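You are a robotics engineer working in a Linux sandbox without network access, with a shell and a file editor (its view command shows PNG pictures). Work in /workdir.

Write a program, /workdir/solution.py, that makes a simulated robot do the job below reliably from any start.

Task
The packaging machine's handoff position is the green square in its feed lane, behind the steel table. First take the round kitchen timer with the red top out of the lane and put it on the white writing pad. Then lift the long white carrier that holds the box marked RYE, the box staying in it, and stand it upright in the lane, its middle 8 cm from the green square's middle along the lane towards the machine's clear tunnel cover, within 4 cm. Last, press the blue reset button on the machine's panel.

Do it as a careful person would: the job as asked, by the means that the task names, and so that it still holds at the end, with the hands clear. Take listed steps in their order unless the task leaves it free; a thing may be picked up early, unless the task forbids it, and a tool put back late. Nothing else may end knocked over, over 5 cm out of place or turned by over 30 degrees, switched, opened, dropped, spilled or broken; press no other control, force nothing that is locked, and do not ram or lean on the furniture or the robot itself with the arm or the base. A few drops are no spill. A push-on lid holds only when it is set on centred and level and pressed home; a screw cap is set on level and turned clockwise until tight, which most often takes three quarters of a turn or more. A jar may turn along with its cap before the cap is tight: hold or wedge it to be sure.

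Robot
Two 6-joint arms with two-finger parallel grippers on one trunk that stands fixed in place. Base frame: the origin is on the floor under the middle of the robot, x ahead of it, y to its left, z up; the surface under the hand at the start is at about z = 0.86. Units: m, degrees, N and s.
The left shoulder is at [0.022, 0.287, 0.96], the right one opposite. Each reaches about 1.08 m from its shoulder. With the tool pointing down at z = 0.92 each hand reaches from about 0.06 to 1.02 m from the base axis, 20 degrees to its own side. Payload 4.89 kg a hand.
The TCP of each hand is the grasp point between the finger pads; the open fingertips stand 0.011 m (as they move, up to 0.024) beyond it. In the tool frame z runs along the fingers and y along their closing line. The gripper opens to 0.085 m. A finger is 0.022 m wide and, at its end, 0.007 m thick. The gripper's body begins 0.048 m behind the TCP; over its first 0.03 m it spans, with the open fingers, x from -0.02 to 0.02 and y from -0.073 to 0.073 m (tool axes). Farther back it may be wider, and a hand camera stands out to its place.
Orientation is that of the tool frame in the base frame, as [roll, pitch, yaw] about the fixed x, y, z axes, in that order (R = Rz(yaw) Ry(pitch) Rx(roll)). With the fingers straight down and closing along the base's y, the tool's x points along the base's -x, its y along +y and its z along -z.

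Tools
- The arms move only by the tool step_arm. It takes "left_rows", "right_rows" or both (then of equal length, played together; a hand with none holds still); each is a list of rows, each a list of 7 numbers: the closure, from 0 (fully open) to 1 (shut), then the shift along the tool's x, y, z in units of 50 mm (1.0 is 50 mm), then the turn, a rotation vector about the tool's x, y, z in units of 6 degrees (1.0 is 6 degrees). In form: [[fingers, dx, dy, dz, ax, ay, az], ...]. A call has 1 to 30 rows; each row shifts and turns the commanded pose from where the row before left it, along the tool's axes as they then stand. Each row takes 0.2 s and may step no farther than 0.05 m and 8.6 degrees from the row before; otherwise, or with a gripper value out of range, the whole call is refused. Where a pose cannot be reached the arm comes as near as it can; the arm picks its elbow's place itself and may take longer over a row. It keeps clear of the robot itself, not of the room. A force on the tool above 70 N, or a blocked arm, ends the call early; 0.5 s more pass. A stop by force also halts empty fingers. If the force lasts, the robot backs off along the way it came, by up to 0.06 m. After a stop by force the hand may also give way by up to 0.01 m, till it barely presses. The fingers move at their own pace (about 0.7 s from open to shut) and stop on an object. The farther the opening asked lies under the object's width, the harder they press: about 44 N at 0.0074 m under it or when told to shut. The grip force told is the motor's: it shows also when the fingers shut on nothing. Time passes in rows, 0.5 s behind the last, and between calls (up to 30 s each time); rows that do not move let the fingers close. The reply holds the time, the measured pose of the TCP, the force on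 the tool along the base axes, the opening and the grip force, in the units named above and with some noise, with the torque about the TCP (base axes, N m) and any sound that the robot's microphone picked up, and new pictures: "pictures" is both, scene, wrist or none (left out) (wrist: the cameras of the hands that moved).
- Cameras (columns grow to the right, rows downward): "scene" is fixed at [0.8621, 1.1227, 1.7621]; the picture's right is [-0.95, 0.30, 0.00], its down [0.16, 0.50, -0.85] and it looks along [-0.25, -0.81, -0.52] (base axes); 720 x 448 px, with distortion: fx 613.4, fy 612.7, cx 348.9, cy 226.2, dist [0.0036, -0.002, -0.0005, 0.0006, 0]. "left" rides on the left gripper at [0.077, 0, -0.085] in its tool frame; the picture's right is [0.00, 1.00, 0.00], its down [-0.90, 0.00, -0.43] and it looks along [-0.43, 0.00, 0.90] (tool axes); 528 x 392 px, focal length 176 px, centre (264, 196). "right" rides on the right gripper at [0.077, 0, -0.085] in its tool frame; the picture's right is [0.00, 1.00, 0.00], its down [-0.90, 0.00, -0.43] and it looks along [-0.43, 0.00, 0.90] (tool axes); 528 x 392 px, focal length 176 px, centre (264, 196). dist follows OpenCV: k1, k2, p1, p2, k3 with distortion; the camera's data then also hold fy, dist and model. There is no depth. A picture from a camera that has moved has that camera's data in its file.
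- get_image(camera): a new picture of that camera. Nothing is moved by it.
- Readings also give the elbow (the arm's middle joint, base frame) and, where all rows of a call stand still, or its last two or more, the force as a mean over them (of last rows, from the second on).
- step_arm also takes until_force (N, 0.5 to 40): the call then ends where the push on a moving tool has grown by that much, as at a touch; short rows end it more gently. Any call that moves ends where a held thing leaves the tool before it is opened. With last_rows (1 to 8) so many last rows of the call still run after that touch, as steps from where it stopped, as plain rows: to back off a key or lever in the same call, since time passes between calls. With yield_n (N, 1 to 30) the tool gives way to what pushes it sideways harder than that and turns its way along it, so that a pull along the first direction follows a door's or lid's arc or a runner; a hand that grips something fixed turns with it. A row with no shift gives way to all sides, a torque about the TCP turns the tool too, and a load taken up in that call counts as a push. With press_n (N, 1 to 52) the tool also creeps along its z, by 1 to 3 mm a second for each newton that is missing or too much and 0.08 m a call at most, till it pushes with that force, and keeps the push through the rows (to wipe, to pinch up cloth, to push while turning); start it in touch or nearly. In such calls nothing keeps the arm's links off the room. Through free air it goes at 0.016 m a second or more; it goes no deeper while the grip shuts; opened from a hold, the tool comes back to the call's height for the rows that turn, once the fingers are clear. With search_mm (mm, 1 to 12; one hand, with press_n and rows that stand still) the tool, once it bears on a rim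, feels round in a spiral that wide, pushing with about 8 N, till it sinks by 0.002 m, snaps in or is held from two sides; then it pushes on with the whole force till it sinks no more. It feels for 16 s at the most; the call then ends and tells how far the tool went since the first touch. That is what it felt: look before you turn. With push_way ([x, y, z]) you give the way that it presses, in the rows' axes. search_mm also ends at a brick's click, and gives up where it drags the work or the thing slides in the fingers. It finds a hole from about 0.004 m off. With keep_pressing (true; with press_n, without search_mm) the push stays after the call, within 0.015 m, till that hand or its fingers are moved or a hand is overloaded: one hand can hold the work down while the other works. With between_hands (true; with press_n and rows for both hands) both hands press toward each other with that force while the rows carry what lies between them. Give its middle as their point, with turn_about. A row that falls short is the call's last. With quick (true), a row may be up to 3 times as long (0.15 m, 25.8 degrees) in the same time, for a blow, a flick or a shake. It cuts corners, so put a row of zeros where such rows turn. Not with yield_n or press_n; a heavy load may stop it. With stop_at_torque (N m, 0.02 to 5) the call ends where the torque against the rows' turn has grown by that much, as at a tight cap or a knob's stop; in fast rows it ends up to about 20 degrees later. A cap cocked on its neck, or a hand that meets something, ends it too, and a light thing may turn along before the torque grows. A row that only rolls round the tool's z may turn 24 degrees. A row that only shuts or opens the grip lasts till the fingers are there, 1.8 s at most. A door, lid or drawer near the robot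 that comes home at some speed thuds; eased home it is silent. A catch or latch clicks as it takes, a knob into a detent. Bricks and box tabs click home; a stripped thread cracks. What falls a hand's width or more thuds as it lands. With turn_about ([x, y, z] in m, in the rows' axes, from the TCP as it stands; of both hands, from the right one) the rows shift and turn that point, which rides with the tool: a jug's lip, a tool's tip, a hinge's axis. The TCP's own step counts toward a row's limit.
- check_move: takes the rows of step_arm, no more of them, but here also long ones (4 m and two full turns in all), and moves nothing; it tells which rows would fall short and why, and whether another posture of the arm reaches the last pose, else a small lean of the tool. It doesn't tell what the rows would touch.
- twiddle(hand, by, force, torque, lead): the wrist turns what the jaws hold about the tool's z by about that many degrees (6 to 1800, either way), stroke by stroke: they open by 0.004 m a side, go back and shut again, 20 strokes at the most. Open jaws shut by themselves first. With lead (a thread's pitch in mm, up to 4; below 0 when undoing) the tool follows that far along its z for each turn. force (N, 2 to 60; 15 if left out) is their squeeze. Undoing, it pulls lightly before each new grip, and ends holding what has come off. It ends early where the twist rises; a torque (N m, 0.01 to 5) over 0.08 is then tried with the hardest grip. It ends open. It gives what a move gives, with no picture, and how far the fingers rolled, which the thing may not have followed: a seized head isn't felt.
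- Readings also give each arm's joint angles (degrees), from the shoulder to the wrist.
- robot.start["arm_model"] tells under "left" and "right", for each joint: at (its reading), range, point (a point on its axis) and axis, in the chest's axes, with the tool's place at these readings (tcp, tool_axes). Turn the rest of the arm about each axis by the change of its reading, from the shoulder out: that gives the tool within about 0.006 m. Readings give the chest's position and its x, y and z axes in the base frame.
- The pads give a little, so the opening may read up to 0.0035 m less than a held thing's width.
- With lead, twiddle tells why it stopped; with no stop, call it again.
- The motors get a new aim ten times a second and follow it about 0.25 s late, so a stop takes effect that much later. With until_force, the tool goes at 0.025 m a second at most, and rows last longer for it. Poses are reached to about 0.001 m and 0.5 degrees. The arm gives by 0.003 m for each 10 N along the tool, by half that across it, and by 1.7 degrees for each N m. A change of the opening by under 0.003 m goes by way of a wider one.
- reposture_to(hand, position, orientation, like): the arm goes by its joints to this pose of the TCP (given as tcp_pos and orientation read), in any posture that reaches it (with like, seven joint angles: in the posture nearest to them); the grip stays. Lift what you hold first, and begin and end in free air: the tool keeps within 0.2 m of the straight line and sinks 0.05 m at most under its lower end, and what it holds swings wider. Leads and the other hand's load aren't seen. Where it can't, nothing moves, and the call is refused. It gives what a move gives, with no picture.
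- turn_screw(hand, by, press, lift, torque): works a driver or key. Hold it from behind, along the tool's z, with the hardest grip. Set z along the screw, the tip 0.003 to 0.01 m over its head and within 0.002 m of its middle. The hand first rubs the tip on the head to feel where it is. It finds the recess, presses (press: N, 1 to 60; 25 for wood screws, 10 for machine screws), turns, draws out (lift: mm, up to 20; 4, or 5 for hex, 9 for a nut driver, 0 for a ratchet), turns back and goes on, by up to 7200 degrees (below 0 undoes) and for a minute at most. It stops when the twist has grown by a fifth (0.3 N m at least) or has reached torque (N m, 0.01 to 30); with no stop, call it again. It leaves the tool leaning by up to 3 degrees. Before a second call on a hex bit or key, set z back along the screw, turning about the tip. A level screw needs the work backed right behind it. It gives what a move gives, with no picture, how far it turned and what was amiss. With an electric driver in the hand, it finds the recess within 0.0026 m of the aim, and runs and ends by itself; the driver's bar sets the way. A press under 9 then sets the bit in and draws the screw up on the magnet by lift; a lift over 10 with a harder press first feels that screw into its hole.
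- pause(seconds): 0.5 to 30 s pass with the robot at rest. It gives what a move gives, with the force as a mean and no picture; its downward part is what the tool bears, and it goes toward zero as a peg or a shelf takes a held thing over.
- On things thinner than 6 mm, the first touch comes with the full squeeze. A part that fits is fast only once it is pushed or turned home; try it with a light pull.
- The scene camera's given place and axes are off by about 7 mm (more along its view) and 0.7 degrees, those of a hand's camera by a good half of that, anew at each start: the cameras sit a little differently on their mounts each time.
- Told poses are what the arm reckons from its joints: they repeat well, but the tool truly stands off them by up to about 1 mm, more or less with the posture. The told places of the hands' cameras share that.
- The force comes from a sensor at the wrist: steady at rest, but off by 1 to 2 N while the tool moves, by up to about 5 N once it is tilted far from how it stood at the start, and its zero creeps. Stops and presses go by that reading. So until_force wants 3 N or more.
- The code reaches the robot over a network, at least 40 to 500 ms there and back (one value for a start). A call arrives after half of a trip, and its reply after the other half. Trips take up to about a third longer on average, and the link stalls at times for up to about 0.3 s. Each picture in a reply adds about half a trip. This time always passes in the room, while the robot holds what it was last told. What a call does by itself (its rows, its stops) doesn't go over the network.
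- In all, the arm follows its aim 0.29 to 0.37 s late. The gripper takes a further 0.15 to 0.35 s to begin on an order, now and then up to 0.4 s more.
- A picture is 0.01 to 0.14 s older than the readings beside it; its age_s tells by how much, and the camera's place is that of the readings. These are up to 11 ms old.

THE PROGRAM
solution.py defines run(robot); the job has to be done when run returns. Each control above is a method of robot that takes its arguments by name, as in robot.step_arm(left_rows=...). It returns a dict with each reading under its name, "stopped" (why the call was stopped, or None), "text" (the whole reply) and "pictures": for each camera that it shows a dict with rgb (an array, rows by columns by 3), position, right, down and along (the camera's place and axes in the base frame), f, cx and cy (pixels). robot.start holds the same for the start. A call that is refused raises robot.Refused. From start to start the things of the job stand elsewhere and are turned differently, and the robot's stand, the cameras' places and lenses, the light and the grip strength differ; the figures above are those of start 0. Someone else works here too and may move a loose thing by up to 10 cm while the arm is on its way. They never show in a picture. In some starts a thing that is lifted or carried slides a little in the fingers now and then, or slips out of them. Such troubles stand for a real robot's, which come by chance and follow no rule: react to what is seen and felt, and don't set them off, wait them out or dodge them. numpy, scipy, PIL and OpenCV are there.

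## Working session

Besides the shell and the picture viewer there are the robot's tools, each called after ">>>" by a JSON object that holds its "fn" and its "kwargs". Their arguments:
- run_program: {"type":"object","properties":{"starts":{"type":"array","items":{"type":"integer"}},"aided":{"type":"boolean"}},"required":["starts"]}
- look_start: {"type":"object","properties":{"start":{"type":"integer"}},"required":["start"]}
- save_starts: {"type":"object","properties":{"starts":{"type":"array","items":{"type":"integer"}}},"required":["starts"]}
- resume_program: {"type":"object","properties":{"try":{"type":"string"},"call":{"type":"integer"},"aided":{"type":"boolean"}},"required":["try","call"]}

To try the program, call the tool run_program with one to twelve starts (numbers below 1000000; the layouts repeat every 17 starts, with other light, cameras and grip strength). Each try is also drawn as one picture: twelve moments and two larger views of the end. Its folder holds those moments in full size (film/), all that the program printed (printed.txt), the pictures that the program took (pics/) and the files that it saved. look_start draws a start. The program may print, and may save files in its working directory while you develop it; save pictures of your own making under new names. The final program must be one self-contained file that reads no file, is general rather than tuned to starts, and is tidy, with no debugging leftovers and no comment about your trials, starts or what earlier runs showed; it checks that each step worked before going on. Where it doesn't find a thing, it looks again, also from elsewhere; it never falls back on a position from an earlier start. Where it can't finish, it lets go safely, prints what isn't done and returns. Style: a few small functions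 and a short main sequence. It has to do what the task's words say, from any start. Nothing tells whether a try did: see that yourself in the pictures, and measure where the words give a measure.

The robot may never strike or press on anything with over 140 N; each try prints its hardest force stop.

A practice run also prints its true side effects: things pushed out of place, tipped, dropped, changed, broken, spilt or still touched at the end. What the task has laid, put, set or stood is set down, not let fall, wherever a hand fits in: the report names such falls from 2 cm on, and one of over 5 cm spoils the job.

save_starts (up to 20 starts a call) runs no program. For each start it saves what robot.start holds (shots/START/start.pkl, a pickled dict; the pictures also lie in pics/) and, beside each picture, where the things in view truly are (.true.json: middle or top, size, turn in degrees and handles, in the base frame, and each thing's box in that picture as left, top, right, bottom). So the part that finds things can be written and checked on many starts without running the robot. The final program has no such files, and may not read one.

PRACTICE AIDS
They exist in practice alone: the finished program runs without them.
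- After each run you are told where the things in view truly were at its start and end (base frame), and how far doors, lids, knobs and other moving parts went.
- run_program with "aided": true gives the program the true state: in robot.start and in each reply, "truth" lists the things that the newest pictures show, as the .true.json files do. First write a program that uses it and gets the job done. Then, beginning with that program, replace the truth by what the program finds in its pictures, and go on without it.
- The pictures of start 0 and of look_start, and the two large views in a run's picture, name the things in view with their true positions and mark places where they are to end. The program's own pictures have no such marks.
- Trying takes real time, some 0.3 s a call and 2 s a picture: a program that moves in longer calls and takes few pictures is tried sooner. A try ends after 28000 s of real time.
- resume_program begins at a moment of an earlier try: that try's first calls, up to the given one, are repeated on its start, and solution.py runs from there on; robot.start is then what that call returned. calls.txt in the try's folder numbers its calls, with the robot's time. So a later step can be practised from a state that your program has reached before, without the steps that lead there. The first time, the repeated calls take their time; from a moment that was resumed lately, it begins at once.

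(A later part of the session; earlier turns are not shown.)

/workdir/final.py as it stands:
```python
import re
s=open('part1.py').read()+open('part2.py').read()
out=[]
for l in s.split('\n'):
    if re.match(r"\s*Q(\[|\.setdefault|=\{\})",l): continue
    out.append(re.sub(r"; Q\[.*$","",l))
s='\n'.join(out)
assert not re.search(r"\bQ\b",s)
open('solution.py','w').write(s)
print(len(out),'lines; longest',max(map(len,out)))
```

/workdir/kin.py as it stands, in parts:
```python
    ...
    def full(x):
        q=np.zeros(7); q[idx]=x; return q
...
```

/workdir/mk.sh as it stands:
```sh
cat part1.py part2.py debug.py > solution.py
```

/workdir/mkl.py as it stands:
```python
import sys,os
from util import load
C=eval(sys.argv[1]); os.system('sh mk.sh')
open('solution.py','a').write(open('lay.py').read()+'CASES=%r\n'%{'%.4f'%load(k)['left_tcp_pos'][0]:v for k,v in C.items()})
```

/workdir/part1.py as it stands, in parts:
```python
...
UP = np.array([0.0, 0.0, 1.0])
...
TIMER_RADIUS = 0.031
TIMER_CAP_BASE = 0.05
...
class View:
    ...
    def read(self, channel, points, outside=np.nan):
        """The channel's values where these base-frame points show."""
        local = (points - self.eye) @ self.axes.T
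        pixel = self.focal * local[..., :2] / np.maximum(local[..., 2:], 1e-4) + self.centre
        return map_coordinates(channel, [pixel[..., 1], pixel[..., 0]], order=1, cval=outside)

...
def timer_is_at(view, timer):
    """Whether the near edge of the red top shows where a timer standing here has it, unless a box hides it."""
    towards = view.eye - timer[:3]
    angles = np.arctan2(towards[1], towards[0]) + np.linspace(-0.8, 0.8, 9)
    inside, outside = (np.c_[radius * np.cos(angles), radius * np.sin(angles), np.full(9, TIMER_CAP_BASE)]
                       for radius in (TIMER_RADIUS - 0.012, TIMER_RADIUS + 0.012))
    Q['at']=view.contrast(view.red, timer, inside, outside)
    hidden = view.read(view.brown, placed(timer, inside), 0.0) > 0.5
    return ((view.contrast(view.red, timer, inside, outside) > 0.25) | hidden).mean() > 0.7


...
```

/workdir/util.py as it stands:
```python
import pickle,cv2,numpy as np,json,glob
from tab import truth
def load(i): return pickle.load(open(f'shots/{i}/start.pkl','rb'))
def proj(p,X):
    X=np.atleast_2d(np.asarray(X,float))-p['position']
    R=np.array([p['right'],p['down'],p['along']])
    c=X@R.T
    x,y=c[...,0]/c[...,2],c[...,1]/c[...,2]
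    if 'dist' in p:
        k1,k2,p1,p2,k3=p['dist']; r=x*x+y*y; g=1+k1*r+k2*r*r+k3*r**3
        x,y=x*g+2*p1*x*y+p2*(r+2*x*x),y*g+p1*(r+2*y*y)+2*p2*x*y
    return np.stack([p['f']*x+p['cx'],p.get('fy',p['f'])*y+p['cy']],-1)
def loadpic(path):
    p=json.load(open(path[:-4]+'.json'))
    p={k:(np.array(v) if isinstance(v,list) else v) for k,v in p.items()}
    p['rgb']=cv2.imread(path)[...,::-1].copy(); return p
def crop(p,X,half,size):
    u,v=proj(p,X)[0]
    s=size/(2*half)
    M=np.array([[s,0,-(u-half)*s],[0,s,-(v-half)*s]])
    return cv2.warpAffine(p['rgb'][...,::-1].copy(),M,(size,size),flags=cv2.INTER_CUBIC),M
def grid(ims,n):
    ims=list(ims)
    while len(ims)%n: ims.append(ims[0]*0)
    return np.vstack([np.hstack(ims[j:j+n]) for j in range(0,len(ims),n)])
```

>>> {"fn": "run_program", "kwargs": {"starts": [0,1,4,6,8,9], "aided": true}}

```text
start 0: the program ran to its end; ended at 127 s after 77 calls; force stops 0; side effects: none; picture: runs/035_start0/film.png
truly, at the start (base frame, m): kitchen timer middle [0.909, -0.264, 0.917], turned -173.0 degrees; writing pad middle [0.28, 0.215, 0.864], turned 8.0 degrees; walled loaf carrier middle [0.462, -0.151, 0.929], turned 0.0 degrees; packaging machine handoff position top [0.88, -0.22, 0.9], turned -90.0 degrees; packaging machine reset button middle [1.054, 0.02, 1.04], slid to -0.0 (shut 0.0, open 0.004); small white bread box middle [0.537, 0.21, 0.915], turned -92.0 degrees; small rye bread box middle [0.467, -0.15, 0.92], turned -90.0 degrees; bread block middle [0.6, -0.55, 0.919]
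truly, at the end (base frame, m): kitchen timer middle [0.28, 0.214, 0.885], turned -144.0 degrees; writing pad middle [0.28, 0.215, 0.864], turned 8.0 degrees; walled loaf carrier middle [0.462, -0.151, 0.929], turned 0.0 degrees; packaging machine handoff position top [0.88, -0.22, 0.9], turned -90.0 degrees; packaging machine reset button middle [1.054, 0.02, 1.04], slid to -0.0 (shut 0.0, open 0.004); bread block middle [0.6, -0.55, 0.919]; tunnel guard lid middle [0.753, 0.6, 1.039], turned to -0.0 degrees (shut 0.0, open 195.0)
truly, parts that move: packaging machine reset button slides from 0 (shut) to 4 (open) mm: -0 at the start, -0 to -0 on the way, -0 at the end; tunnel guard lid turns from 0 (shut) to 195 (open) degrees: -0 at the start, -0 to -0 on the way, -0 at the end; tool drawer slides from 0 (shut) to 360 (open) mm: 0 at the start, 0 to 0 on the way, 0 at the end; dial turns from 0 (shut) to 355 (open) degrees: 0 at the start, 0 to 0.2 on the way, 0.1 at the end; packaging machine emergency stop slides from 0 (shut) to 8 (open) mm: 0 at the start, 0 to 0 on the way, 0 at the end; packaging machine start button slides from 0 (shut) to 4 (open) mm: -0 at the start, -0 to -0 on the way, -0 at the end; feed pusher slides from 0 (shut) to 1280 (open) mm: 0 at the start, 0 to 0 on the way, 0 at the end; packaging machine stop button slides from 0 (shut) to 4 (open) mm: -0 at the start, -0 to -0 on the way, -0 at the end
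laid [ 0.9113 -0.2638  0.9     0.      0.      0.    ]
Stopped: timer part done. Not done: timer onto the pad, carrier into the lane, reset button.

start 1: the program ran to its end; ended at 119 s after 78 calls; force stops 0; side effects: none; picture: runs/035_start1/film.png
truly, at the start (base frame, m): kitchen timer middle [0.915, -0.294, 0.917], turned -124.0 degrees; writing pad middle [0.303, 0.149, 0.864], turned 149.0 degrees; walled loaf carrier middle [0.545, -0.117, 0.929], turned 0.0 degrees; packaging machine handoff position top [0.88, -0.27, 0.9], turned -90.0 degrees; packaging machine reset button middle [1.054, -0.03, 1.04], slid to -0.0 (shut 0.0, open 0.004); small rye bread box middle [0.55, -0.115, 0.92], turned -90.0 degrees
truly, at the end (base frame, m): kitchen timer middle [0.303, 0.147, 0.885], turned -96.0 degrees; writing pad middle [0.303, 0.149, 0.864], turned 149.0 degrees; walled loaf carrier middle [0.545, -0.117, 0.929], turned 0.0 degrees; packaging machine handoff position top [0.88, -0.27, 0.9], turned -90.0 degrees; packaging machine reset button middle [1.054, -0.03, 1.04], slid to -0.0 (shut 0.0, open 0.004); bread block middle [0.6, -0.6, 0.919]; tunnel guard lid middle [0.753, 0.55, 1.039], turned to -0.0 degrees (shut 0.0, open 195.0)
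truly, parts that move: packaging machine reset button slides from 0 (shut) to 4 (open) mm: -0 at the start, -0 to -0 on the way, -0 at the end; tunnel guard lid turns from 0 (shut) to 195 (open) degrees: -0 at the start, -0 to -0 on the way, -0 at the end; tool drawer slides from 0 (shut) to 360 (open) mm: 0 at the start, 0 to 0 on the way, 0 at the end; dial turns from 0 (shut) to 355 (open) degrees: 0 at the start, 0 to 0.2 on the way, 0.1 at the end; packaging machine emergency stop slides from 0 (shut) to 8 (open) mm: 0 at the start, 0 to 0 on the way, 0 at the end; feed pusher slides from 0 (shut) to 1280 (open) mm: 0 at the start, 0 to 0 on the way, 0 at the end; packaging machine start button slides from 0 (shut) to 4 (open) mm: -0 at the start, -0 to -0 on the way, -0 at the end; packaging machine stop button slides from 0 (shut) to 4 (open) mm: -0 at the start, -0 to -0 on the way, -0 at the end
laid [ 0.914  -0.2968  0.9     0.      0.      0.    ]
Stopped: timer part done. Not done: timer onto the pad, carrier into the lane, reset button.

start 4: the program ran to its end; ended at 107 s after 77 calls; force stops 0; side effects: none; picture: runs/035_start4/film.png
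truly, at the start (base frame, m): kitchen timer middle [0.885, -0.289, 0.917], turned -48.0 degrees; writing pad middle [0.421, 0.165, 0.864], turned 31.0 degrees; walled loaf carrier middle [0.545, -0.272, 0.929], turned 0.0 degrees; packaging machine handoff position top [0.88, -0.27, 0.9], turned -90.0 degrees; packaging machine reset button middle [1.054, -0.03, 1.04], slid to -0.0 (shut 0.0, open 0.004); small rye bread box middle [0.55, -0.27, 0.92], turned -90.0 degrees; small white bread box middle [0.62, 0.09, 0.915], turned -92.0 degrees; bread block middle [0.6, -0.6, 0.919]
truly, at the end (base frame, m): kitchen timer middle [0.421, 0.165, 0.885], turned -26.0 degrees; writing pad middle [0.421, 0.165, 0.864], turned 31.0 degrees; walled loaf carrier middle [0.545, -0.272, 0.929], turned 0.0 degrees; packaging machine handoff position top [0.88, -0.27, 0.9], turned -90.0 degrees; packaging machine reset button middle [1.054, -0.03, 1.04], slid to -0.0 (shut 0.0, open 0.004); bread block middle [0.6, -0.6, 0.919]; tunnel guard lid middle [0.753, 0.55, 1.039], turned to -0.0 degrees (shut 0.0, open 195.0); small rye bread box middle [0.55, -0.27, 0.92], turned -90.0 degrees
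truly, parts that move: packaging machine reset button slides from 0 (shut) to 4 (open) mm: -0 at the start, -0 to -0 on the way, -0 at the end; tunnel guard lid turns from 0 (shut) to 195 (open) degrees: -0 at the start, -0 to -0 on the way, -0 at the end; dial turns from 0 (shut) to 355 (open) degrees: 0 at the start, 0 to 0 on the way, 0 at the end; packaging machine emergency stop slides from 0 (shut) to 8 (open) mm: 0 at the start, 0 to 0 on the way, 0 at the end; feed pusher slides from 0 (shut) to 1280 (open) mm: 0 at the start, 0 to 0 on the way, 0 at the end; packaging machine start button slides from 0 (shut) to 4 (open) mm: -0 at the start, -0 to -0 on the way, -0 at the end; packaging machine stop button slides from 0 (shut) to 4 (open) mm: -0 at the start, -0 to -0 on the way, -0 at the end; counter clear button slides from 0 (shut) to 4 (open) mm: -0 at the start, -0 to -0 on the way, -0 at the end
laid [ 0.8855 -0.2874  0.9     0.      0.      0.    ]
Stopped: timer part done. Not done: timer onto the pad, carrier into the lane, reset button.

start 6: the program ran to its end; ended at 113 s after 78 calls; force stops 0; side effects: none; picture: runs/035_start6/film.png
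truly, at the start (base frame, m): kitchen timer middle [0.873, -0.218, 0.917], turned 16.0 degrees; writing pad middle [0.454, 0.077, 0.864], turned 8.0 degrees; walled loaf carrier middle [0.545, -0.256, 0.929], turned 0.0 degrees; packaging machine handoff position top [0.88, -0.27, 0.9], turned -90.0 degrees; packaging machine reset button middle [1.054, -0.03, 1.04], slid to -0.0 (shut 0.0, open 0.004); small rye bread box middle [0.55, -0.254, 0.92], turned -90.0 degrees; small white bread box middle [0.62, 0.106, 0.915], turned -92.0 degrees
truly, at the end (base frame, m): kitchen timer middle [0.457, 0.076, 0.885], turned 34.0 degrees; writing pad middle [0.454, 0.077, 0.864], turned 8.0 degrees; walled loaf carrier middle [0.545, -0.256, 0.929], turned 0.0 degrees; packaging machine handoff position top [0.88, -0.27, 0.9], turned -90.0 degrees; packaging machine reset button middle [1.054, -0.03, 1.04], slid to -0.0 (shut 0.0, open 0.004); bread block middle [0.6, -0.6, 0.919]; tunnel guard lid middle [0.753, 0.55, 1.039], turned to -0.0 degrees (shut 0.0, open 195.0); small rye bread box middle [0.55, -0.254, 0.92], turned -90.0 degrees
truly, parts that move: packaging machine reset button slides from 0 (shut) to 4 (open) mm: -0 at the start, -0 to -0 on the way, -0 at the end; tunnel guard lid turns from 0 (shut) to 195 (open) degrees: -0 at the start, -0 to -0 on the way, -0 at the end; tool drawer slides from 0 (shut) to 360 (open) mm: 0 at the start, 0 to 0 on the way, 0 at the end; dial turns from 0 (shut) to 355 (open) degrees: 0 at the start, 0 to 0.1 on the way, 0 at the end; packaging machine emergency stop slides from 0 (shut) to 8 (open) mm: 0 at the start, 0 to 0 on the way, 0 at the end; packaging machine start button slides from 0 (shut) to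 4 (open) mm: -0 at the start, -0 to -0 on the way, -0 at the end; feed pusher slides from 0 (shut) to 1280 (open) mm: 0 at the start, 0 to 0 on the way, 0 at the end; packaging machine stop button slides from 0 (shut) to 4 (open) mm: -0 at the start, -0 to -0 on the way, -0 at the end
laid [ 0.8743 -0.2185  0.9     0.      0.      0.    ]
Stopped: timer part done. Not done: timer onto the pad, carrier into the lane, reset button.

start 8: the program ran to its end; ended at 148 s after 110 calls; force stops 0; side effects: none; picture: runs/035_start8/film.png
truly, at the start (base frame, m): kitchen timer middle [0.864, -0.125, 0.917], turned -47.0 degrees; writing pad middle [0.367, 0.227, 0.864], turned -53.0 degrees; walled loaf carrier middle [0.631, -0.001, 0.929], turned 0.0 degrees; packaging machine handoff position top [0.88, -0.07, 0.9], turned -90.0 degrees; packaging machine reset button middle [1.054, 0.17, 1.04], slid to -0.0 (shut 0.0, open 0.004); small rye bread box middle [0.636, 0.0, 0.92], turned -90.0 degrees; bread block middle [0.6, -0.4, 0.919]
truly, at the end (base frame, m): kitchen timer middle [0.368, 0.228, 0.885], turned 0.0 degrees; writing pad middle [0.367, 0.227, 0.864], turned -53.0 degrees; walled loaf carrier middle [0.631, -0.001, 0.929], turned 0.0 degrees; packaging machine handoff position top [0.88, -0.07, 0.9], turned -90.0 degrees; packaging machine reset button middle [1.054, 0.17, 1.04], slid to -0.0 (shut 0.0, open 0.004); bread block middle [0.6, -0.4, 0.919]; tunnel guard lid middle [0.753, 0.75, 1.039], turned to -0.0 degrees (shut 0.0, open 195.0); pen middle [0.63, -0.71, 0.865], turned -6.0 degrees; small white bread box middle [0.706, 0.36, 0.915], turned -92.0 degrees
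truly, parts that move: packaging machine reset button slides from 0 (shut) to 4 (open) mm: -0 at the start, -0 to -0 on the way, -0 at the end; tunnel guard lid turns from 0 (shut) to 195 (open) degrees: -0 at the start, -0 to -0 on the way, -0 at the end; tool drawer slides from 0 (shut) to 360 (open) mm: 0 at the start, 0 to 0 on the way, 0 at the end; dial turns from 0 (shut) to 355 (open) degrees: 0 at the start, 0 to 3.7 on the way, 2.5 at the end; feed pusher slides from 0 (shut) to 1280 (open) mm: 0 at the start, 0 to 0 on the way, 0 at the end; packaging machine emergency stop slides from 0 (shut) to 8 (open) mm: 0 at the start, 0 to 0 on the way, 0 at the end; packaging machine start button slides from 0 (shut) to 4 (open) mm: -0 at the start, -0 to -0 on the way, -0 at the end; packaging machine stop button slides from 0 (shut) to 4 (open) mm: -0 at the start, -0 to -0 on the way, -0 at the end
laid [ 0.865  -0.1238  0.9     0.      0.      0.    ]
Stopped: timer part done. Not done: timer onto the pad, carrier into the lane, reset button.

start 9: the program ran to its end; ended at 117 s after 77 calls; force stops 0; side effects: none; picture: runs/035_start9/film.png
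truly, at the start (base frame, m): kitchen timer middle [0.898, -0.376, 0.917], turned -61.0 degrees; writing pad middle [0.33, 0.114, 0.864], turned -164.0 degrees; walled loaf carrier middle [0.456, -0.251, 0.929], turned 0.0 degrees; packaging machine handoff position top [0.88, -0.32, 0.9], turned -90.0 degrees; packaging machine reset button middle [1.054, -0.08, 1.04], slid to -0.0 (shut 0.0, open 0.004); small white bread box middle [0.531, 0.11, 0.915], turned -92.0 degrees; small rye bread box middle [0.461, -0.25, 0.92], turned -90.0 degrees
truly, at the end (base frame, m): kitchen timer middle [0.33, 0.112, 0.885], turned -30.0 degrees; writing pad middle [0.33, 0.114, 0.864], turned -164.0 degrees; walled loaf carrier middle [0.456, -0.251, 0.929], turned 0.0 degrees; packaging machine handoff position top [0.88, -0.32, 0.9], turned -90.0 degrees; packaging machine reset button middle [1.054, -0.08, 1.04], slid to -0.0 (shut 0.0, open 0.004); bread block middle [0.6, -0.65, 0.919]; tunnel guard lid middle [0.753, 0.5, 1.039], turned to -0.0 degrees (shut 0.0, open 195.0); small rye bread box middle [0.461, -0.25, 0.92], turned -90.0 degrees
truly, parts that move: packaging machine reset button slides from 0 (shut) to 4 (open) mm: -0 at the start, -0 to -0 on the way, -0 at the end; tunnel guard lid turns from 0 (shut) to 195 (open) degrees: -0 at the start, -0 to -0 on the way, -0 at the end; dial turns from 0 (shut) to 355 (open) degrees: 0 at the start, 0 to 0.2 on the way, 0.2 at the end; packaging machine emergency stop slides from 0 (shut) to 8 (open) mm: 0 at the start, 0 to 0 on the way, 0 at the end; feed pusher slides from 0 (shut) to 1280 (open) mm: 0 at the start, 0 to 0 on the way, 0 at the end; packaging machine start button slides from 0 (shut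) to 4 (open) mm: -0 at the start, -0 to -0 on the way, -0 at the end; packaging machine stop button slides from 0 (shut) to 4 (open) mm: -0 at the start, -0 to -0 on the way, -0 at the end; counter clear button slides from 0 (shut) to 4 (open) mm: -0 at the start, -0 to -0 on the way, -0 at the end
laid [ 0.8969 -0.3769  0.9     0.      0.      0.    ]
Stopped: timer part done. Not done: timer onto the pad, carrier into the lane, reset button.
```

```bash
cd /workdir && python3 final.py; for s in 0 1 4 6 8 9; do echo "$s lying lines: $(grep -c 'TRUE kitchen timer.* \(8[5-9]\|9[0-5]\)$' runs/035_start$s/log.txt)"; done; grep -v "^    find_lane\|get_image" runs/035_start0/log.txt | sed -n 8,28p | cut -c1-190; echo; grep -v "^    find_lane\|get_image" runs/035_start8/log.txt | sed -n 8,90p | cut -c1-160
```

```text
792 lines; longest 116
0 lying lines: 0
1 lying lines: 0
4 lying lines: 0
6 lying lines: 0
8 lying lines: 0
9 lying lines: 0
9 16.6 r [0.8206, -0.1973, 1.1601] [-180    8 -180] F [0.0, 0.3, -0.1] M [-0.05, -0.01, 0.0] w 0.0853 0.0
11 18.3 r [0.8195, -0.2199, 1.1601] [180   8 180] F [-0.6, 0.0, -0.4] M [-0.01, -0.06, 0.01] w 0.0853 0.0
    find_timer [ 0.911  -0.2638  0.9     0.      0.      0.    ] {'timer': [[0.913, 0.0, 0.0, 0.002]]} ERR [2.  0.2]
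13 20.5 r [0.9113, -0.2725, 1.0518] [-180   15  180] F [-0.3, -0.2, 0.6] M [0.03, -0.04, 0.0] w 0.0853 0.1
    find_timer [ 0.9119 -0.2643  0.9     0.      0.      0.    ] {'timer': [[0.91, 0.0, 0.0, 0.002]]} ERR [ 2.9 -0.3]
    roomy_grip  {'room': [-0.007, 0.03, 40.0]} 
16 23.2 r [0.9117, -0.2648, 1.0085] [180  40 160] F [-0.2, -0.3, 0.4] M [0.07, -0.03, 0.06] w 0.0853 0.1
17 27.3 r [0.9119, -0.2646, 0.9301] [180  40 160] F [-0.3, -0.3, -0.4] M [0.03, -0.1, 0.05] w 0.0853 0.1
    timer_is_at  {'at': [-0.055, 0.205, -1.008, -1.05, -1.083, -0.88, -0.695, 0.005, -0.001]} 
19 29.3 r [0.9119, -0.2646, 0.9302] [180  40 160] F [-0.6, -0.2, -0.3] M [0.02, -0.14, 0.06] w 0.0853 0.1
20 30.6 r [0.9119, -0.2644, 0.9796] [180  40 160] F [-0.4, -0.8, -1.1] M [0.08, -0.19, 0.08] w 0.0853 0.0
21 32.5 r [0.8124, -0.2641, 1.0602] [180  40 160] F [-0.1, -0.4, -0.2] M [0.04, -0.07, 0.03] w 0.0853 0.0
22 33.7 r [0.8118, -0.2639, 1.0799] [180  40 160] F [0.4, -0.3, 0.2] M [0.05, 0.04, 0.01] w 0.0853 0.0
23 35.8 r [0.8207, -0.2206, 1.1601] [-180    8  180] F [-0.2, -0.6, -0.1] M [0.07, -0.05, 0.02] w 0.0853 0.1
    find_timer [ 0.9108 -0.2643  0.9     0.      0.      0.    ] {'timer': [[0.922, 0.0, 0.0, 0.001]]} ERR [ 1.8 -0.3]
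25 38.0 r [0.9106, -0.2727, 1.0502] [180  14 180] F [-0.7, 0.2, -0.1] M [-0.04, -0.12, 0.0] w 0.0853 0.1
    find_timer [ 0.9119 -0.2643  0.9     0.      0.      0.    ] {'timer': [[0.906, 0.0, 0.0, 0.002]]} ERR [ 2.9 -0.3]
    roomy_grip  {'room': [-0.007, 0.03, 40.0]} 
28 40.8 r [0.9124, -0.2643, 1.0095] [180  40 160] F [0.0, -0.7, -0.1] M [0.09, -0.06, 0.09] w 0.0853 0.0
29 44.9 r [0.9124, -0.2638, 0.93] [-180   40  160] F [-0.3, -0.4, -0.3] M [0.05, -0.09, 0.07] w 0.0853 0.1
    timer_is_at  {'at': [0.059, 0.249, -1.176, -1.135, -0.859, -0.746, -0.647, 0.048, 0.021]} 

9 13.8 r [0.7886, -0.0782, 1.1594] [180   8 180] F [0.1, 0.7, -0.9] M [-0.11, 0.02, -0.01] w 0.0852 0.1
11 14.9 r [0.7908, -0.081, 1.1602] [-180    8 -180] F [0.2, 0.8, 0.1] M [-0.1, 0.03, -0.02] w 0.0852 0.0
    find_timer [ 0.8655 -0.1241  0.9     0.      0.      0.    ] {'timer': [[0.985, 0.0, 0.0, 0.001]]} ERR [1.5 0.9]
13 16.5 r [0.8754, -0.1388, 1.0508] [180  15 180] F [-0.6, 1.4, -0.1] M [-0.19, -0.07, -0.05] w 0.0852 0.0
    find_timer [ 0.8641 -0.125   0.9     0.      0.      0.    ] {'timer': [[0.949, 0.0, 0.0, 0.003]]} ERR [ 0.1 -0. ]
    roomy_grip  {'room': [-0.007, 0.03, 40.0]} 
16 19.1 r [0.8645, -0.1259, 1.0101] [180  40 170] F [0.6, 1.4, -2.1] M [-0.16, -0.13, -0.18] w 0.0852 0.1
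17 23.2 r [0.8642, -0.126, 0.9286] [180  40 170] F [0.5, 1.3, -2.1] M [-0.17, -0.13, -0.17] w 0.0852 0.1
    timer_is_at  {'at': [-0.003, 0.069, -0.752, -0.897, -0.956, -0.977, -0.666, 0.02, 0.03]} 
19 24.6 r [0.8643, -0.126, 0.9288] [180  40 170] F [0.6, 1.5, -2.4] M [-0.2, -0.16, -0.19] w 0.0852 0.0
20 25.9 r [0.8639, -0.1259, 0.9788] [180  40 170] F [0.3, 1.5, -2.2] M [-0.18, -0.2, -0.21] w 0.0852 0.1
21 27.6 r [0.7639, -0.1253, 1.0591] [180  40 170] F [0.6, 0.9, -2.3] M [-0.11, -0.16, -0.14] w 0.0852 0.0
22 28.4 r [0.7639, -0.1255, 1.0798] [180  40 170] F [0.3, 1.7, -2.0] M [-0.21, -0.16, -0.22] w 0.0852 0.1
23 30.3 r [0.7907, -0.0825, 1.1596] [-180    8 -180] F [0.1, 0.7, -0.5] M [-0.09, -0.02, -0.02] w 0.0852 0.1
    find_timer [ 0.8657 -0.1239  0.9     0.      0.      0.    ] {'timer': [[0.985, 0.0, 0.0, 0.001]]} ERR [1.7 1.1]
25 32.8 r [0.8757, -0.1368, 1.0509] [-180   15  180] F [0.2, 0.5, -0.8] M [-0.05, -0.01, -0.02] w 0.0852 0.0
    find_timer [ 0.8656 -0.1247  0.9     0.      0.      0.    ] {'timer': [[0.947, 0.0, 0.0, 0.003]]} ERR [1.6 0.3]
    roomy_grip  {'room': [-0.007, 0.03, 40.0]} 
28 34.5 r [0.8659, -0.1251, 1.0103] [180  40 170] F [0.5, 1.2, -1.9] M [-0.14, -0.11, -0.15] w 0.0852 0.1
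29 38.6 r [0.8653, -0.1249, 0.9293] [-180   40  170] F [0.0, 1.3, -1.5] M [-0.15, -0.14, -0.15] w 0.0852 0.1
    timer_is_at  {'at': [0.001, 0.093, -0.753, -0.744, -0.666, -0.841, -0.833, 0.002, 0.034]} 
31 40.0 r [0.8653, -0.1249, 0.9294] [-180   40  170] F [0.2, 1.7, -1.3] M [-0.2, -0.09, -0.18] w 0.0852 0.0
32 41.1 r [0.8649, -0.125, 0.979] [-180   40  170] F [0.6, 1.1, -2.8] M [-0.15, -0.2, -0.16] w 0.0852 0.1
33 42.8 r [0.7653, -0.1252, 1.0592] [-180   40  170] F [0.9, 1.5, -2.2] M [-0.17, -0.13, -0.21] w 0.0852 0.1
34 43.7 r [0.765, -0.1249, 1.0796] [-180   40  170] F [0.7, 1.5, -2.4] M [-0.18, -0.16, -0.19] w 0.0852 0.1
35 45.4 r [0.79, -0.083, 1.1601] [180   8 180] F [-0.3, 0.9, -0.3] M [-0.14, -0.05, -0.02] w 0.0852 0.1
    find_timer [ 0.865  -0.1238  0.9     0.      0.      0.    ] {'timer': [[0.98, 0.0, 0.0, 0.002]]} ERR [1.  1.2]
37 47.0 r [0.8761, -0.1372, 1.051] [-180   15 -180] F [-0.4, 0.5, -0.5] M [-0.07, -0.07, -0.03] w 0.0852 0.0
    find_timer [ 0.8648 -0.1247  0.9     0.      0.      0.    ] {'timer': [[0.949, 0.0, 0.0, 0.003]]} ERR [0.8 0.3]
    roomy_grip  {'room': [-0.007, 0.03, 40.0]} 
40 48.7 r [0.8657, -0.1248, 1.0095] [180  40 170] F [0.3, 1.4, -2.0] M [-0.18, -0.16, -0.16] w 0.0852 0.1
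41 52.6 r [0.8652, -0.1252, 0.9301] [180  40 170] F [0.5, 1.9, -1.5] M [-0.23, -0.08, -0.22] w 0.0852 0.0
    timer_is_at  {'at': [0.041, 0.065, -0.802, -0.749, -0.766, -0.862, -0.756, 0.014, 0.016]} 
43 54.0 r [0.8652, -0.1253, 0.9302] [180  40 170] F [-0.1, 1.8, -2.0] M [-0.23, -0.18, -0.2] w 0.0852 0.0
44 55.1 r [0.866, -0.125, 0.9795] [180  40 170] F [0.5, 1.2, -2.1] M [-0.15, -0.17, -0.15] w 0.0852 0.0
45 56.8 r [0.7654, -0.1247, 1.0591] [180  40 170] F [1.0, 1.1, -2.3] M [-0.16, -0.1, -0.16] w 0.0852 0.0
46 57.7 r [0.7653, -0.1248, 1.0803] [180  40 170] F [0.7, 1.5, -2.4] M [-0.18, -0.14, -0.19] w 0.0852 0.2
47 59.5 r [0.7913, -0.0827, 1.1597] [-180    8 -180] F [-0.1, 0.3, -0.1] M [-0.04, -0.02, -0.01] w 0.0852 0.0
    find_timer [ 0.8656 -0.124   0.9     0.      0.      0.    ] {'timer': [[0.987, 0.0, 0.0, 0.002]]} ERR [1.6 1. ]
49 60.8 r [0.8105, -0.1295, 1.1604] [-180    8 -180] F [-0.1, 0.9, 0.4] M [-0.14, 0.0, -0.01] w 0.0852 0.1
51 62.4 r [0.875, -0.1381, 1.0499] [-180   15  180] F [0.1, 0.2, -0.6] M [-0.02, -0.02, -0.01] w 0.0852 0.1
    find_timer [ 0.8656 -0.1243  0.9     0.      0.      0.    ] {'timer': [[0.947, 0.0, 0.0, 0.003]]} ERR [1.6 0.7]
    roomy_grip  {'room': [-0.013, 0.021, 15.0]} 
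54 64.3 r [0.866, -0.1236, 1.0108] [180  15 180] F [-0.1, 0.4, -0.6] M [-0.04, -0.02, -0.03] w 0.0852 0.1
55 68.6 r [0.8658, -0.125, 0.9205] [ 180   15 -180] F [0.4, 0.6, -0.3] M [-0.1, 0.03, -0.03] w 0.0852 0.0
    timer_is_at  {'at': [0.925, 0.962, 0.841, 0.835, 0.964, 0.983, 0.901, 0.875, 0.789]} 
57 70.5 r [0.8658, -0.1249, 0.921] [ 180   15 -180] F [0.2, 1.0, -0.6] M [-0.14, 0.0, -0.04] w 0.0624 42.8
58 72.7 r [0.8661, -0.125, 1.0101] [ 180   15 -180] F [-0.6, 0.5, -1.8] M [-0.06, -0.16, -0.01] w 0.0 35.3
     ! stopped in row 4 (right hand): the held thing left the tool; the commanded pose is now the measured one
59 74.3 l [0.4497, 0.55, 1.22] [-180    0  180] F [0.4, -0.3, -0.1] M [0.06, 0.06, 0.0] w 0.0852 0.0
59 74.3 r [0.8656, -0.1253, 1.0099] [ 180   15 -180] F [0.0, 0.4, -0.9] M [-0.06, -0.02, 0.0] w 0.0 35.3
60 76.3 r [0.8656, -0.1253, 1.0099] [ 180   15 -180] F [0.1, 0.6, -0.5] M [-0.08, 0.0, -0.01] w 0.0852 0.1
61 77.6 r [0.8655, -0.1254, 1.0799] [ 180   15 -180] F [-0.1, 0.6, -0.8] M [-0.09, -0.04, -0.04] w 0.0852 0.0
62 78.9 r [0.81, -0.1289, 1.161] [180   8 180] F [0.2, 0.3, -0.1] M [-0.04, 0.05, -0.02] w 0.0852 0.0
    find_timer [ 0.8656 -0.1239  0.9     0.      0.      0.    ] {'timer': [[0.965, 0.0, 0.0, 0.005]]} ERR [0.6 1.1]
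64 80.2 r [0.8108, -0.1302, 1.1592] [-180    8 -180] F [-0.1, 0.6, -0.6] M [-0.09, -0.01, -0.01] w 0.0852 0.0
66 81.8 r [0.8755, -0.1365, 1.05] [ 180   15 -180] F [0.0, 1.1, -0.7] M [-0.14, -0.04, -0.04] w 0.0852 0.1
    find_timer [ 0.8649 -0.1249  0.9     0.      0.      0.    ] {'timer': [[0.951, 0.0, 0.0, 0.002]]} ERR [-0.1  0.1]
    roomy_grip  {'room': [-0.013, 0.021, 15.0]} 
69 83.6 r [0.8655, -0.1252, 1.0098] [ 180   15 -180] F [0.1, 0.3, -0.8] M [-0.04, -0.04, -0.01] w 0.0852 0.0
70 87.9 r [0.8654, -0.1252, 0.9208] [ 180   15 -180] F [0.2, 0.5, -0.7] M [-0.06, 0.01, -0.02] w 0.0852 0.1
    timer_is_at  {'at': [0.907, 0.919, 0.864, 0.898, 0.967, 0.974, 0.974, 0.97, 0.829]} 
72 90.5 r [0.8652, -0.1252, 0.9216] [ 180   15 -180] F [0.4, 0.9, 2.2] M [-0.11, 0.01, -0.03] w 0.0619 42.5
73 92.0 r [0.8649, -0.1252, 1.0079] [ 180   15 -180] F [0.2, 0.5, -3.2] M [-0.07, -0.02, -0.03] w 0.0619 42.8
         TRUE kitchen timer [0.864, -0.125, 1.004] -45.0 0
74 93.3 r [0.8653, -0.1246, 1.0361] [-180   15 -160] F [0.6, 0.8, -2.9] M [-0.09, 0.05, -0.03] w 0.0619 42.5
         TRUE kitchen timer [0.865, -0.125, 1.032] -25.0 0
75 95.1 r [0.7722, -0.127, 1.0349] [ 180   15 -160] F [0.6, 0.4, -2.1] M [-0.07, 0.01, -0.01] w 0.0 34.8
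     ! heard: thud
     ! stopped in row 6 (right hand): the held thing left the tool; the commanded pose is now the measured one
         TRUE kitchen timer [0.861, -0.123, 0.917] -26.0 0
76 96.6 l [0.4499, 0.55, 1.22] [-180    0  180] F [0.0, -0.3, 0.1] M [0.06, 0.0, -0.01] w 0.0852 0.1
76 96.6 r [0.7718, -0.1267, 1.0365] [ 180   15 -160] F [-0.5, 0.6, -0.7] M [-0.06, -0.08, -0.02] w 0.0 35.2
77 98.9 r [0.7718, -0.1267, 1.0365] [ 180   15 -160] F [-0.1, 0.4, -1.1] M [-0.03, -0.03, 0.01] w 0.0852 0.1
78 100.0 r [0.7719, -0.1268, 1.0799] [ 180   15 -160] F [0.3, 1.1, -1.0] M [-0.13, 0.0, -0.05] w 0.0852 0.1
79 101.5 r [0.7321, -0.1268, 1.1592] [ 180    8 -180] F [0.0, 0.3, -0.8] M [-0.04, -0.01, -0.01] w 0.0852 0.0
    find_timer [ 0.8639 -0.1215  0.9     0.      0.      0.    ] {'timer': [[0.956, 0.0, 0.0, 0.005]]} ERR [2.9 1.5]
81 102.7 r [0.8087, -0.127, 1.1605] [-180    8 -180] F [-0.4, 0.7, -0.8] M [-0.09, -0.06, -0.02] w 0.0852 0.1
83 104.3 r [0.8762, -0.1355, 1.0502] [-180   15  180] F [-0.1, 1.0, -0.4] M [-0.15, -0.04, -0.05] w 0.0852 0.0
    find_timer [ 0.8607 -0.1228  0.9     0.      0.      0.    ] {'timer': [[0.953, 0.0, 0.0, 0.003]]} ERR [-0.3  0.2]
    roomy_grip  {'room': [-0.014, 0.021, 15.0]} 
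86 106.1 r [0.8603, -0.1227, 1.0105] [ 180   15 -175] F [-0.1, 0.8, -0.4] M [-0.1, -0.04, -0.03] w 0.0852 0.0
87 110.4 r [0.8609, -0.1228, 0.9208] [ 180   15 -175] F [-0.4, 0.6, -0.7] M [-0.07, -0.08, -0.02] w 0.0852 0.1
```

```bash
cd /workdir && python3 - <<'E'
s=open('part1.py').read()
old='''    inside, outside = (np.c_[radius * np.cos(angles), radius * np.sin(angles), np.full(9, TIMER_CAP_BASE)]
                       for radius in (TIMER_RADIUS - 0.012, TIMER_RADIUS + 0.012))
'''
new='''    outward = np.c_[np.cos(angles), np.sin(angles), np.zeros(9)]
    side_on = max(0.005 - 0.15 * (towards[2] - TIMER_CAP_BASE), 0)  # a low camera has the red above the edge
    inside, outside = (TIMER_RADIUS * outward + TIMER_CAP_BASE * UP + way * (0.012 * outward - side_on * UP)
                       for way in (-1, 1))
'''
assert old in s
open('part1.py','w').write(s.replace(old,new))
E
python3 mkl.py "{0:(0.93,0.0,90),1:(0.93,0.0,270),4:(0.93,0.02,120),6:(0.93,0.0,240),25:(0.92,0.0,100),9:(0.93,0.03,290)}"; grep -n -A12 "^def timer_is_at" solution.py
```

```text
256:def timer_is_at(view, timer):
257-    """Whether the near edge of the red top shows where a timer standing here has it, unless a box hides it."""
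258-    towards = view.eye - timer[:3]
259-    angles = np.arctan2(towards[1], towards[0]) + np.linspace(-0.8, 0.8, 9)
260-    outward = np.c_[np.cos(angles), np.sin(angles), np.zeros(9)]
261-    side_on = max(0.005 - 0.15 * (towards[2] - TIMER_CAP_BASE), 0)  # a low camera has the red above the edge
262-    inside, outside = (TIMER_RADIUS * outward + TIMER_CAP_BASE * UP + way * (0.012 * outward - side_on * UP)
263-                       for way in (-1, 1))
264-    Q['at']=view.contrast(view.red, timer, inside, outside)
265-    hidden = view.read(view.brown, placed(timer, inside), 0.0) > 0.5
266-    return ((view.contrast(view.red, timer, inside, outside) > 0.25) | hidden).mean() > 0.7
267-
268-
```

>>> {"fn": "run_program", "kwargs": {"starts": [0,1,4,6,25,9], "aided": true}}

```text
start 0: the program ran to its end; ended at 122 s after 77 calls; force stops 0; side effects: none; picture: runs/036_start0/film.png
truly, at the start (base frame, m): kitchen timer middle [0.909, -0.264, 0.917], turned -173.0 degrees; writing pad middle [0.28, 0.215, 0.864], turned 8.0 degrees; walled loaf carrier middle [0.462, -0.151, 0.929], turned 0.0 degrees; packaging machine handoff position top [0.88, -0.22, 0.9], turned -90.0 degrees; packaging machine reset button middle [1.054, 0.02, 1.04], slid to -0.0 (shut 0.0, open 0.004); small white bread box middle [0.537, 0.21, 0.915], turned -92.0 degrees; small rye bread box middle [0.467, -0.15, 0.92], turned -90.0 degrees; bread block middle [0.6, -0.55, 0.919]
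truly, at the end (base frame, m): kitchen timer middle [0.278, 0.219, 0.885], turned 22.0 degrees; writing pad middle [0.28, 0.215, 0.864], turned 8.0 degrees; walled loaf carrier middle [0.462, -0.151, 0.929], turned 0.0 degrees; packaging machine handoff position top [0.88, -0.22, 0.9], turned -90.0 degrees; packaging machine reset button middle [1.054, 0.02, 1.04], slid to -0.0 (shut 0.0, open 0.004); bread block middle [0.6, -0.55, 0.919]; tunnel guard lid middle [0.753, 0.6, 1.039], turned to -0.0 degrees (shut 0.0, open 195.0)
truly, parts that move: packaging machine reset button slides from 0 (shut) to 4 (open) mm: -0 at the start, -0 to -0 on the way, -0 at the end; tunnel guard lid turns from 0 (shut) to 195 (open) degrees: -0 at the start, -0 to -0 on the way, -0 at the end; tool drawer slides from 0 (shut) to 360 (open) mm: 0 at the start, 0 to 0 on the way, 0 at the end; dial turns from 0 (shut) to 355 (open) degrees: 0 at the start, 0 to 0.4 on the way, -0 at the end; packaging machine emergency stop slides from 0 (shut) to 8 (open) mm: 0 at the start, 0 to 0 on the way, 0 at the end; packaging machine start button slides from 0 (shut) to 4 (open) mm: -0 at the start, -0 to -0 on the way, -0 at the end; feed pusher slides from 0 (shut) to 1280 (open) mm: 0 at the start, 0 to 0 on the way, 0 at the end; packaging machine stop button slides from 0 (shut) to 4 (open) mm: -0 at the start, -0 to -0 on the way, -0 at the end
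laid [ 0.9363 -0.2519  0.931   0.     90.     98.2746]
Stopped: timer part done. Not done: timer onto the pad, carrier into the lane, reset button.

start 1: the program ran to its end; ended at 114 s after 78 calls; force stops 0; side effects: none; picture: runs/036_start1/film.png
truly, at the start (base frame, m): kitchen timer middle [0.915, -0.294, 0.917], turned -124.0 degrees; writing pad middle [0.303, 0.149, 0.864], turned 149.0 degrees; walled loaf carrier middle [0.545, -0.117, 0.929], turned 0.0 degrees; packaging machine handoff position top [0.88, -0.27, 0.9], turned -90.0 degrees; packaging machine reset button middle [1.054, -0.03, 1.04], slid to -0.0 (shut 0.0, open 0.004); small rye bread box middle [0.55, -0.115, 0.92], turned -90.0 degrees
truly, at the end (base frame, m): kitchen timer middle [0.278, 0.164, 0.885], turned 36.0 degrees; writing pad middle [0.303, 0.149, 0.864], turned 149.0 degrees; walled loaf carrier middle [0.545, -0.117, 0.929], turned 0.0 degrees; packaging machine handoff position top [0.88, -0.27, 0.9], turned -90.0 degrees; packaging machine reset button middle [1.054, -0.03, 1.04], slid to -0.0 (shut 0.0, open 0.004); bread block middle [0.6, -0.6, 0.919]; tunnel guard lid middle [0.753, 0.55, 1.039], turned to -0.0 degrees (shut 0.0, open 195.0)
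truly, parts that move: packaging machine reset button slides from 0 (shut) to 4 (open) mm: -0 at the start, -0 to -0 on the way, -0 at the end; tunnel guard lid turns from 0 (shut) to 195 (open) degrees: -0 at the start, -0 to -0 on the way, -0 at the end; tool drawer slides from 0 (shut) to 360 (open) mm: 0 at the start, 0 to 0 on the way, 0 at the end; dial turns from 0 (shut) to 355 (open) degrees: 0 at the start, 0 to 4.1 on the way, 2.9 at the end; packaging machine emergency stop slides from 0 (shut) to 8 (open) mm: 0 at the start, 0 to 0 on the way, 0 at the end; feed pusher slides from 0 (shut) to 1280 (open) mm: 0 at the start, 0 to 0 on the way, 0 at the end; packaging machine start button slides from 0 (shut) to 4 (open) mm: -0 at the start, -0 to -0 on the way, -0 at the end; packaging machine stop button slides from 0 (shut) to 4 (open) mm: -0 at the start, -0 to -0 on the way, -0 at the end
laid [  0.9326  -0.2481   0.931    0.      90.     267.4994]
Stopped: timer part done. Not done: timer onto the pad, carrier into the lane, reset button.

start 4: the program ran to its end; ended at 192 s after 120 calls; force stops 0; side effects: none; picture: runs/036_start4/film.png
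truly, at the start (base frame, m): kitchen timer middle [0.885, -0.289, 0.917], turned -48.0 degrees; writing pad middle [0.421, 0.165, 0.864], turned 31.0 degrees; walled loaf carrier middle [0.545, -0.272, 0.929], turned 0.0 degrees; packaging machine handoff position top [0.88, -0.27, 0.9], turned -90.0 degrees; packaging machine reset button middle [1.054, -0.03, 1.04], slid to -0.0 (shut 0.0, open 0.004); small rye bread box middle [0.55, -0.27, 0.92], turned -90.0 degrees; small white bread box middle [0.62, 0.09, 0.915], turned -92.0 degrees; bread block middle [0.6, -0.6, 0.919]
truly, at the end (base frame, m): kitchen timer middle [0.41, 0.163, 0.885], turned 61.0 degrees; writing pad middle [0.421, 0.165, 0.864], turned 31.0 degrees; walled loaf carrier middle [0.545, -0.272, 0.929], turned 0.0 degrees; packaging machine handoff position top [0.88, -0.27, 0.9], turned -90.0 degrees; packaging machine reset button middle [1.054, -0.03, 1.04], slid to -0.0 (shut 0.0, open 0.004); bread block middle [0.6, -0.6, 0.919]; tunnel guard lid middle [0.753, 0.55, 1.039], turned to -0.0 degrees (shut 0.0, open 195.0); small rye bread box middle [0.55, -0.27, 0.92], turned -90.0 degrees
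truly, parts that move: packaging machine reset button slides from 0 (shut) to 4 (open) mm: -0 at the start, -0 to -0 on the way, -0 at the end; tunnel guard lid turns from 0 (shut) to 195 (open) degrees: -0 at the start, -0 to -0 on the way, -0 at the end; dial turns from 0 (shut) to 355 (open) degrees: 0 at the start, 0 to 1.2 on the way, 0 at the end; packaging machine emergency stop slides from 0 (shut) to 8 (open) mm: 0 at the start, 0 to 0 on the way, 0 at the end; feed pusher slides from 0 (shut) to 1280 (open) mm: 0 at the start, 0 to 0 on the way, 0 at the end; packaging machine start button slides from 0 (shut) to 4 (open) mm: -0 at the start, -0 to -0 on the way, -0 at the end; packaging machine stop button slides from 0 (shut) to 4 (open) mm: -0 at the start, -0 to -0 on the way, -0 at the end; counter clear button slides from 0 (shut) to 4 (open) mm: -0 at the start, -0 to -0 on the way, -0 at the end
laid [  0.935   -0.2704   0.931    0.      90.     110.3473]
Stopped: timer part done. Not done: timer onto the pad, carrier into the lane, reset button.

start 6: the program ran to its end; ended at 101 s after 60 calls; force stops 0; side effects: none; picture: runs/036_start6/film.png
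truly, at the start (base frame, m): kitchen timer middle [0.873, -0.218, 0.917], turned 16.0 degrees; writing pad middle [0.454, 0.077, 0.864], turned 8.0 degrees; walled loaf carrier middle [0.545, -0.256, 0.929], turned 0.0 degrees; packaging machine handoff position top [0.88, -0.27, 0.9], turned -90.0 degrees; packaging machine reset button middle [1.054, -0.03, 1.04], slid to -0.0 (shut 0.0, open 0.004); small rye bread box middle [0.55, -0.254, 0.92], turned -90.0 degrees; small white bread box middle [0.62, 0.106, 0.915], turned -92.0 degrees
truly, at the end (base frame, m): kitchen timer middle [0.435, 0.085, 0.885], turned -13.0 degrees; writing pad middle [0.454, 0.077, 0.864], turned 8.0 degrees; walled loaf carrier middle [0.545, -0.256, 0.929], turned 0.0 degrees; packaging machine handoff position top [0.88, -0.27, 0.9], turned -90.0 degrees; packaging machine reset button middle [1.054, -0.03, 1.04], slid to -0.0 (shut 0.0, open 0.004); bread block middle [0.6, -0.6, 0.919]; tunnel guard lid middle [0.753, 0.55, 1.039], turned to -0.0 degrees (shut 0.0, open 195.0); small rye bread box middle [0.55, -0.254, 0.92], turned -90.0 degrees
truly, parts that move: packaging machine reset button slides from 0 (shut) to 4 (open) mm: -0 at the start, -0 to -0 on the way, -0 at the end; tunnel guard lid turns from 0 (shut) to 195 (open) degrees: -0 at the start, -0 to -0 on the way, -0 at the end; tool drawer slides from 0 (shut) to 360 (open) mm: 0 at the start, 0 to 0 on the way, 0 at the end; dial turns from 0 (shut) to 355 (open) degrees: 0 at the start, 0 to 0.7 on the way, 0.4 at the end; packaging machine emergency stop slides from 0 (shut) to 8 (open) mm: 0 at the start, 0 to 0 on the way, 0 at the end; packaging machine start button slides from 0 (shut)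 to 4 (open) mm: -0 at the start, -0 to -0 on the way, -0 at the end; feed pusher slides from 0 (shut) to 1280 (open) mm: 0 at the start, 0 to 0 on the way, 0 at the end; packaging machine stop button slides from 0 (shut) to 4 (open) mm: -0 at the start, -0 to -0 on the way, -0 at the end
laid [  0.9403  -0.246    0.931    0.      90.     244.6546]
Stopped: timer part done. Not done: timer onto the pad, carrier into the lane, reset button.

start 25: the program ran to its end; ended at 167 s after 106 calls; force stops 0; side effects: none; picture: runs/036_start25/film.png
truly, at the start (base frame, m): kitchen timer middle [0.864, -0.125, 0.917], turned -47.0 degrees; writing pad middle [0.367, 0.227, 0.864], turned -53.0 degrees; walled loaf carrier middle [0.631, -0.001, 0.929], turned 0.0 degrees; packaging machine handoff position top [0.88, -0.07, 0.9], turned -90.0 degrees; packaging machine reset button middle [1.054, 0.17, 1.04], slid to -0.0 (shut 0.0, open 0.004); small white bread box middle [0.706, 0.36, 0.915], turned -92.0 degrees; small rye bread box middle [0.636, 0.0, 0.92], turned -90.0 degrees
truly, at the end (base frame, m): kitchen timer middle [0.37, 0.222, 0.885], turned -12.0 degrees; writing pad middle [0.368, 0.222, 0.864], turned -53.0 degrees; walled loaf carrier middle [0.631, -0.001, 0.929], turned 0.0 degrees; packaging machine handoff position top [0.88, -0.07, 0.9], turned -90.0 degrees; packaging machine reset button middle [1.054, 0.17, 1.04], slid to -0.0 (shut 0.0, open 0.004); bread block middle [0.6, -0.4, 0.919]; tunnel guard lid middle [0.753, 0.75, 1.039], turned to -0.0 degrees (shut 0.0, open 195.0); pen middle [0.63, -0.71, 0.865], turned -6.0 degrees; small white bread box middle [0.706, 0.36, 0.915], turned -92.0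 degrees
truly, parts that move: packaging machine reset button slides from 0 (shut) to 4 (open) mm: -0 at the start, -0 to -0 on the way, -0 at the end; tunnel guard lid turns from 0 (shut) to 195 (open) degrees: -0 at the start, -0 to -0 on the way, -0 at the end; tool drawer slides from 0 (shut) to 360 (open) mm: 0 at the start, 0 to 0 on the way, 0 at the end; dial turns from 0 (shut) to 355 (open) degrees: 0 at the start, 0 to 0.8 on the way, 0.8 at the end; feed pusher slides from 0 (shut) to 1280 (open) mm: 0 at the start, 0 to 0 on the way, 0 at the end; packaging machine emergency stop slides from 0 (shut) to 8 (open) mm: 0 at the start, 0 to 0 on the way, 0 at the end; packaging machine start button slides from 0 (shut) to 4 (open) mm: -0 at the start, -0 to -0 on the way, -0 at the end; packaging machine stop button slides from 0 (shut) to 4 (open) mm: -0 at the start, -0 to -0 on the way, -0 at the end
laid [  0.9258  -0.0849   0.931    0.      90.     120.5902]
Stopped: timer part done. Not done: timer onto the pad, carrier into the lane, reset button.

start 9: the program ran to its end; ended at 104 s after 61 calls; force stops 0; side effects: none; picture: runs/036_start9/film.png
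truly, at the start (base frame, m): kitchen timer middle [0.898, -0.376, 0.917], turned -61.0 degrees; writing pad middle [0.33, 0.114, 0.864], turned -164.0 degrees; walled loaf carrier middle [0.456, -0.251, 0.929], turned 0.0 degrees; packaging machine handoff position top [0.88, -0.32, 0.9], turned -90.0 degrees; packaging machine reset button middle [1.054, -0.08, 1.04], slid to -0.0 (shut 0.0, open 0.004); small white bread box middle [0.531, 0.11, 0.915], turned -92.0 degrees; small rye bread box middle [0.461, -0.25, 0.92], turned -90.0 degrees
truly, at the end (base frame, m): kitchen timer middle [0.32, 0.113, 0.885], turned -62.0 degrees; writing pad middle [0.33, 0.114, 0.864], turned -164.0 degrees; walled loaf carrier middle [0.456, -0.251, 0.929], turned 0.0 degrees; packaging machine handoff position top [0.88, -0.32, 0.9], turned -90.0 degrees; packaging machine reset button middle [1.054, -0.08, 1.04], slid to -0.0 (shut 0.0, open 0.004); bread block middle [0.6, -0.65, 0.919]; tunnel guard lid middle [0.753, 0.5, 1.039], turned to -0.0 degrees (shut 0.0, open 195.0); small rye bread box middle [0.461, -0.25, 0.92], turned -90.0 degrees
truly, parts that move: packaging machine reset button slides from 0 (shut) to 4 (open) mm: -0 at the start, -0 to -0 on the way, -0 at the end; tunnel guard lid turns from 0 (shut) to 195 (open) degrees: -0 at the start, -0 to -0 on the way, -0 at the end; dial turns from 0 (shut) to 355 (open) degrees: 0 at the start, 0 to 0.1 on the way, 0 at the end; packaging machine emergency stop slides from 0 (shut) to 8 (open) mm: 0 at the start, 0 to 0 on the way, 0 at the end; feed pusher slides from 0 (shut) to 1280 (open) mm: 0 at the start, 0 to 0 on the way, 0 at the end; packaging machine start button slides from 0 (shut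) to 4 (open) mm: -0 at the start, -0 to -0 on the way, -0 at the end; packaging machine stop button slides from 0 (shut) to 4 (open) mm: -0 at the start, -0 to -0 on the way, -0 at the end; counter clear button slides from 0 (shut) to 4 (open) mm: -0 at the start, -0 to -0 on the way, -0 at the end
laid [  0.9274  -0.2647   0.931    0.      90.     -84.1766]
Stopped: timer part done. Not done: timer onto the pad, carrier into the lane, reset button.
```

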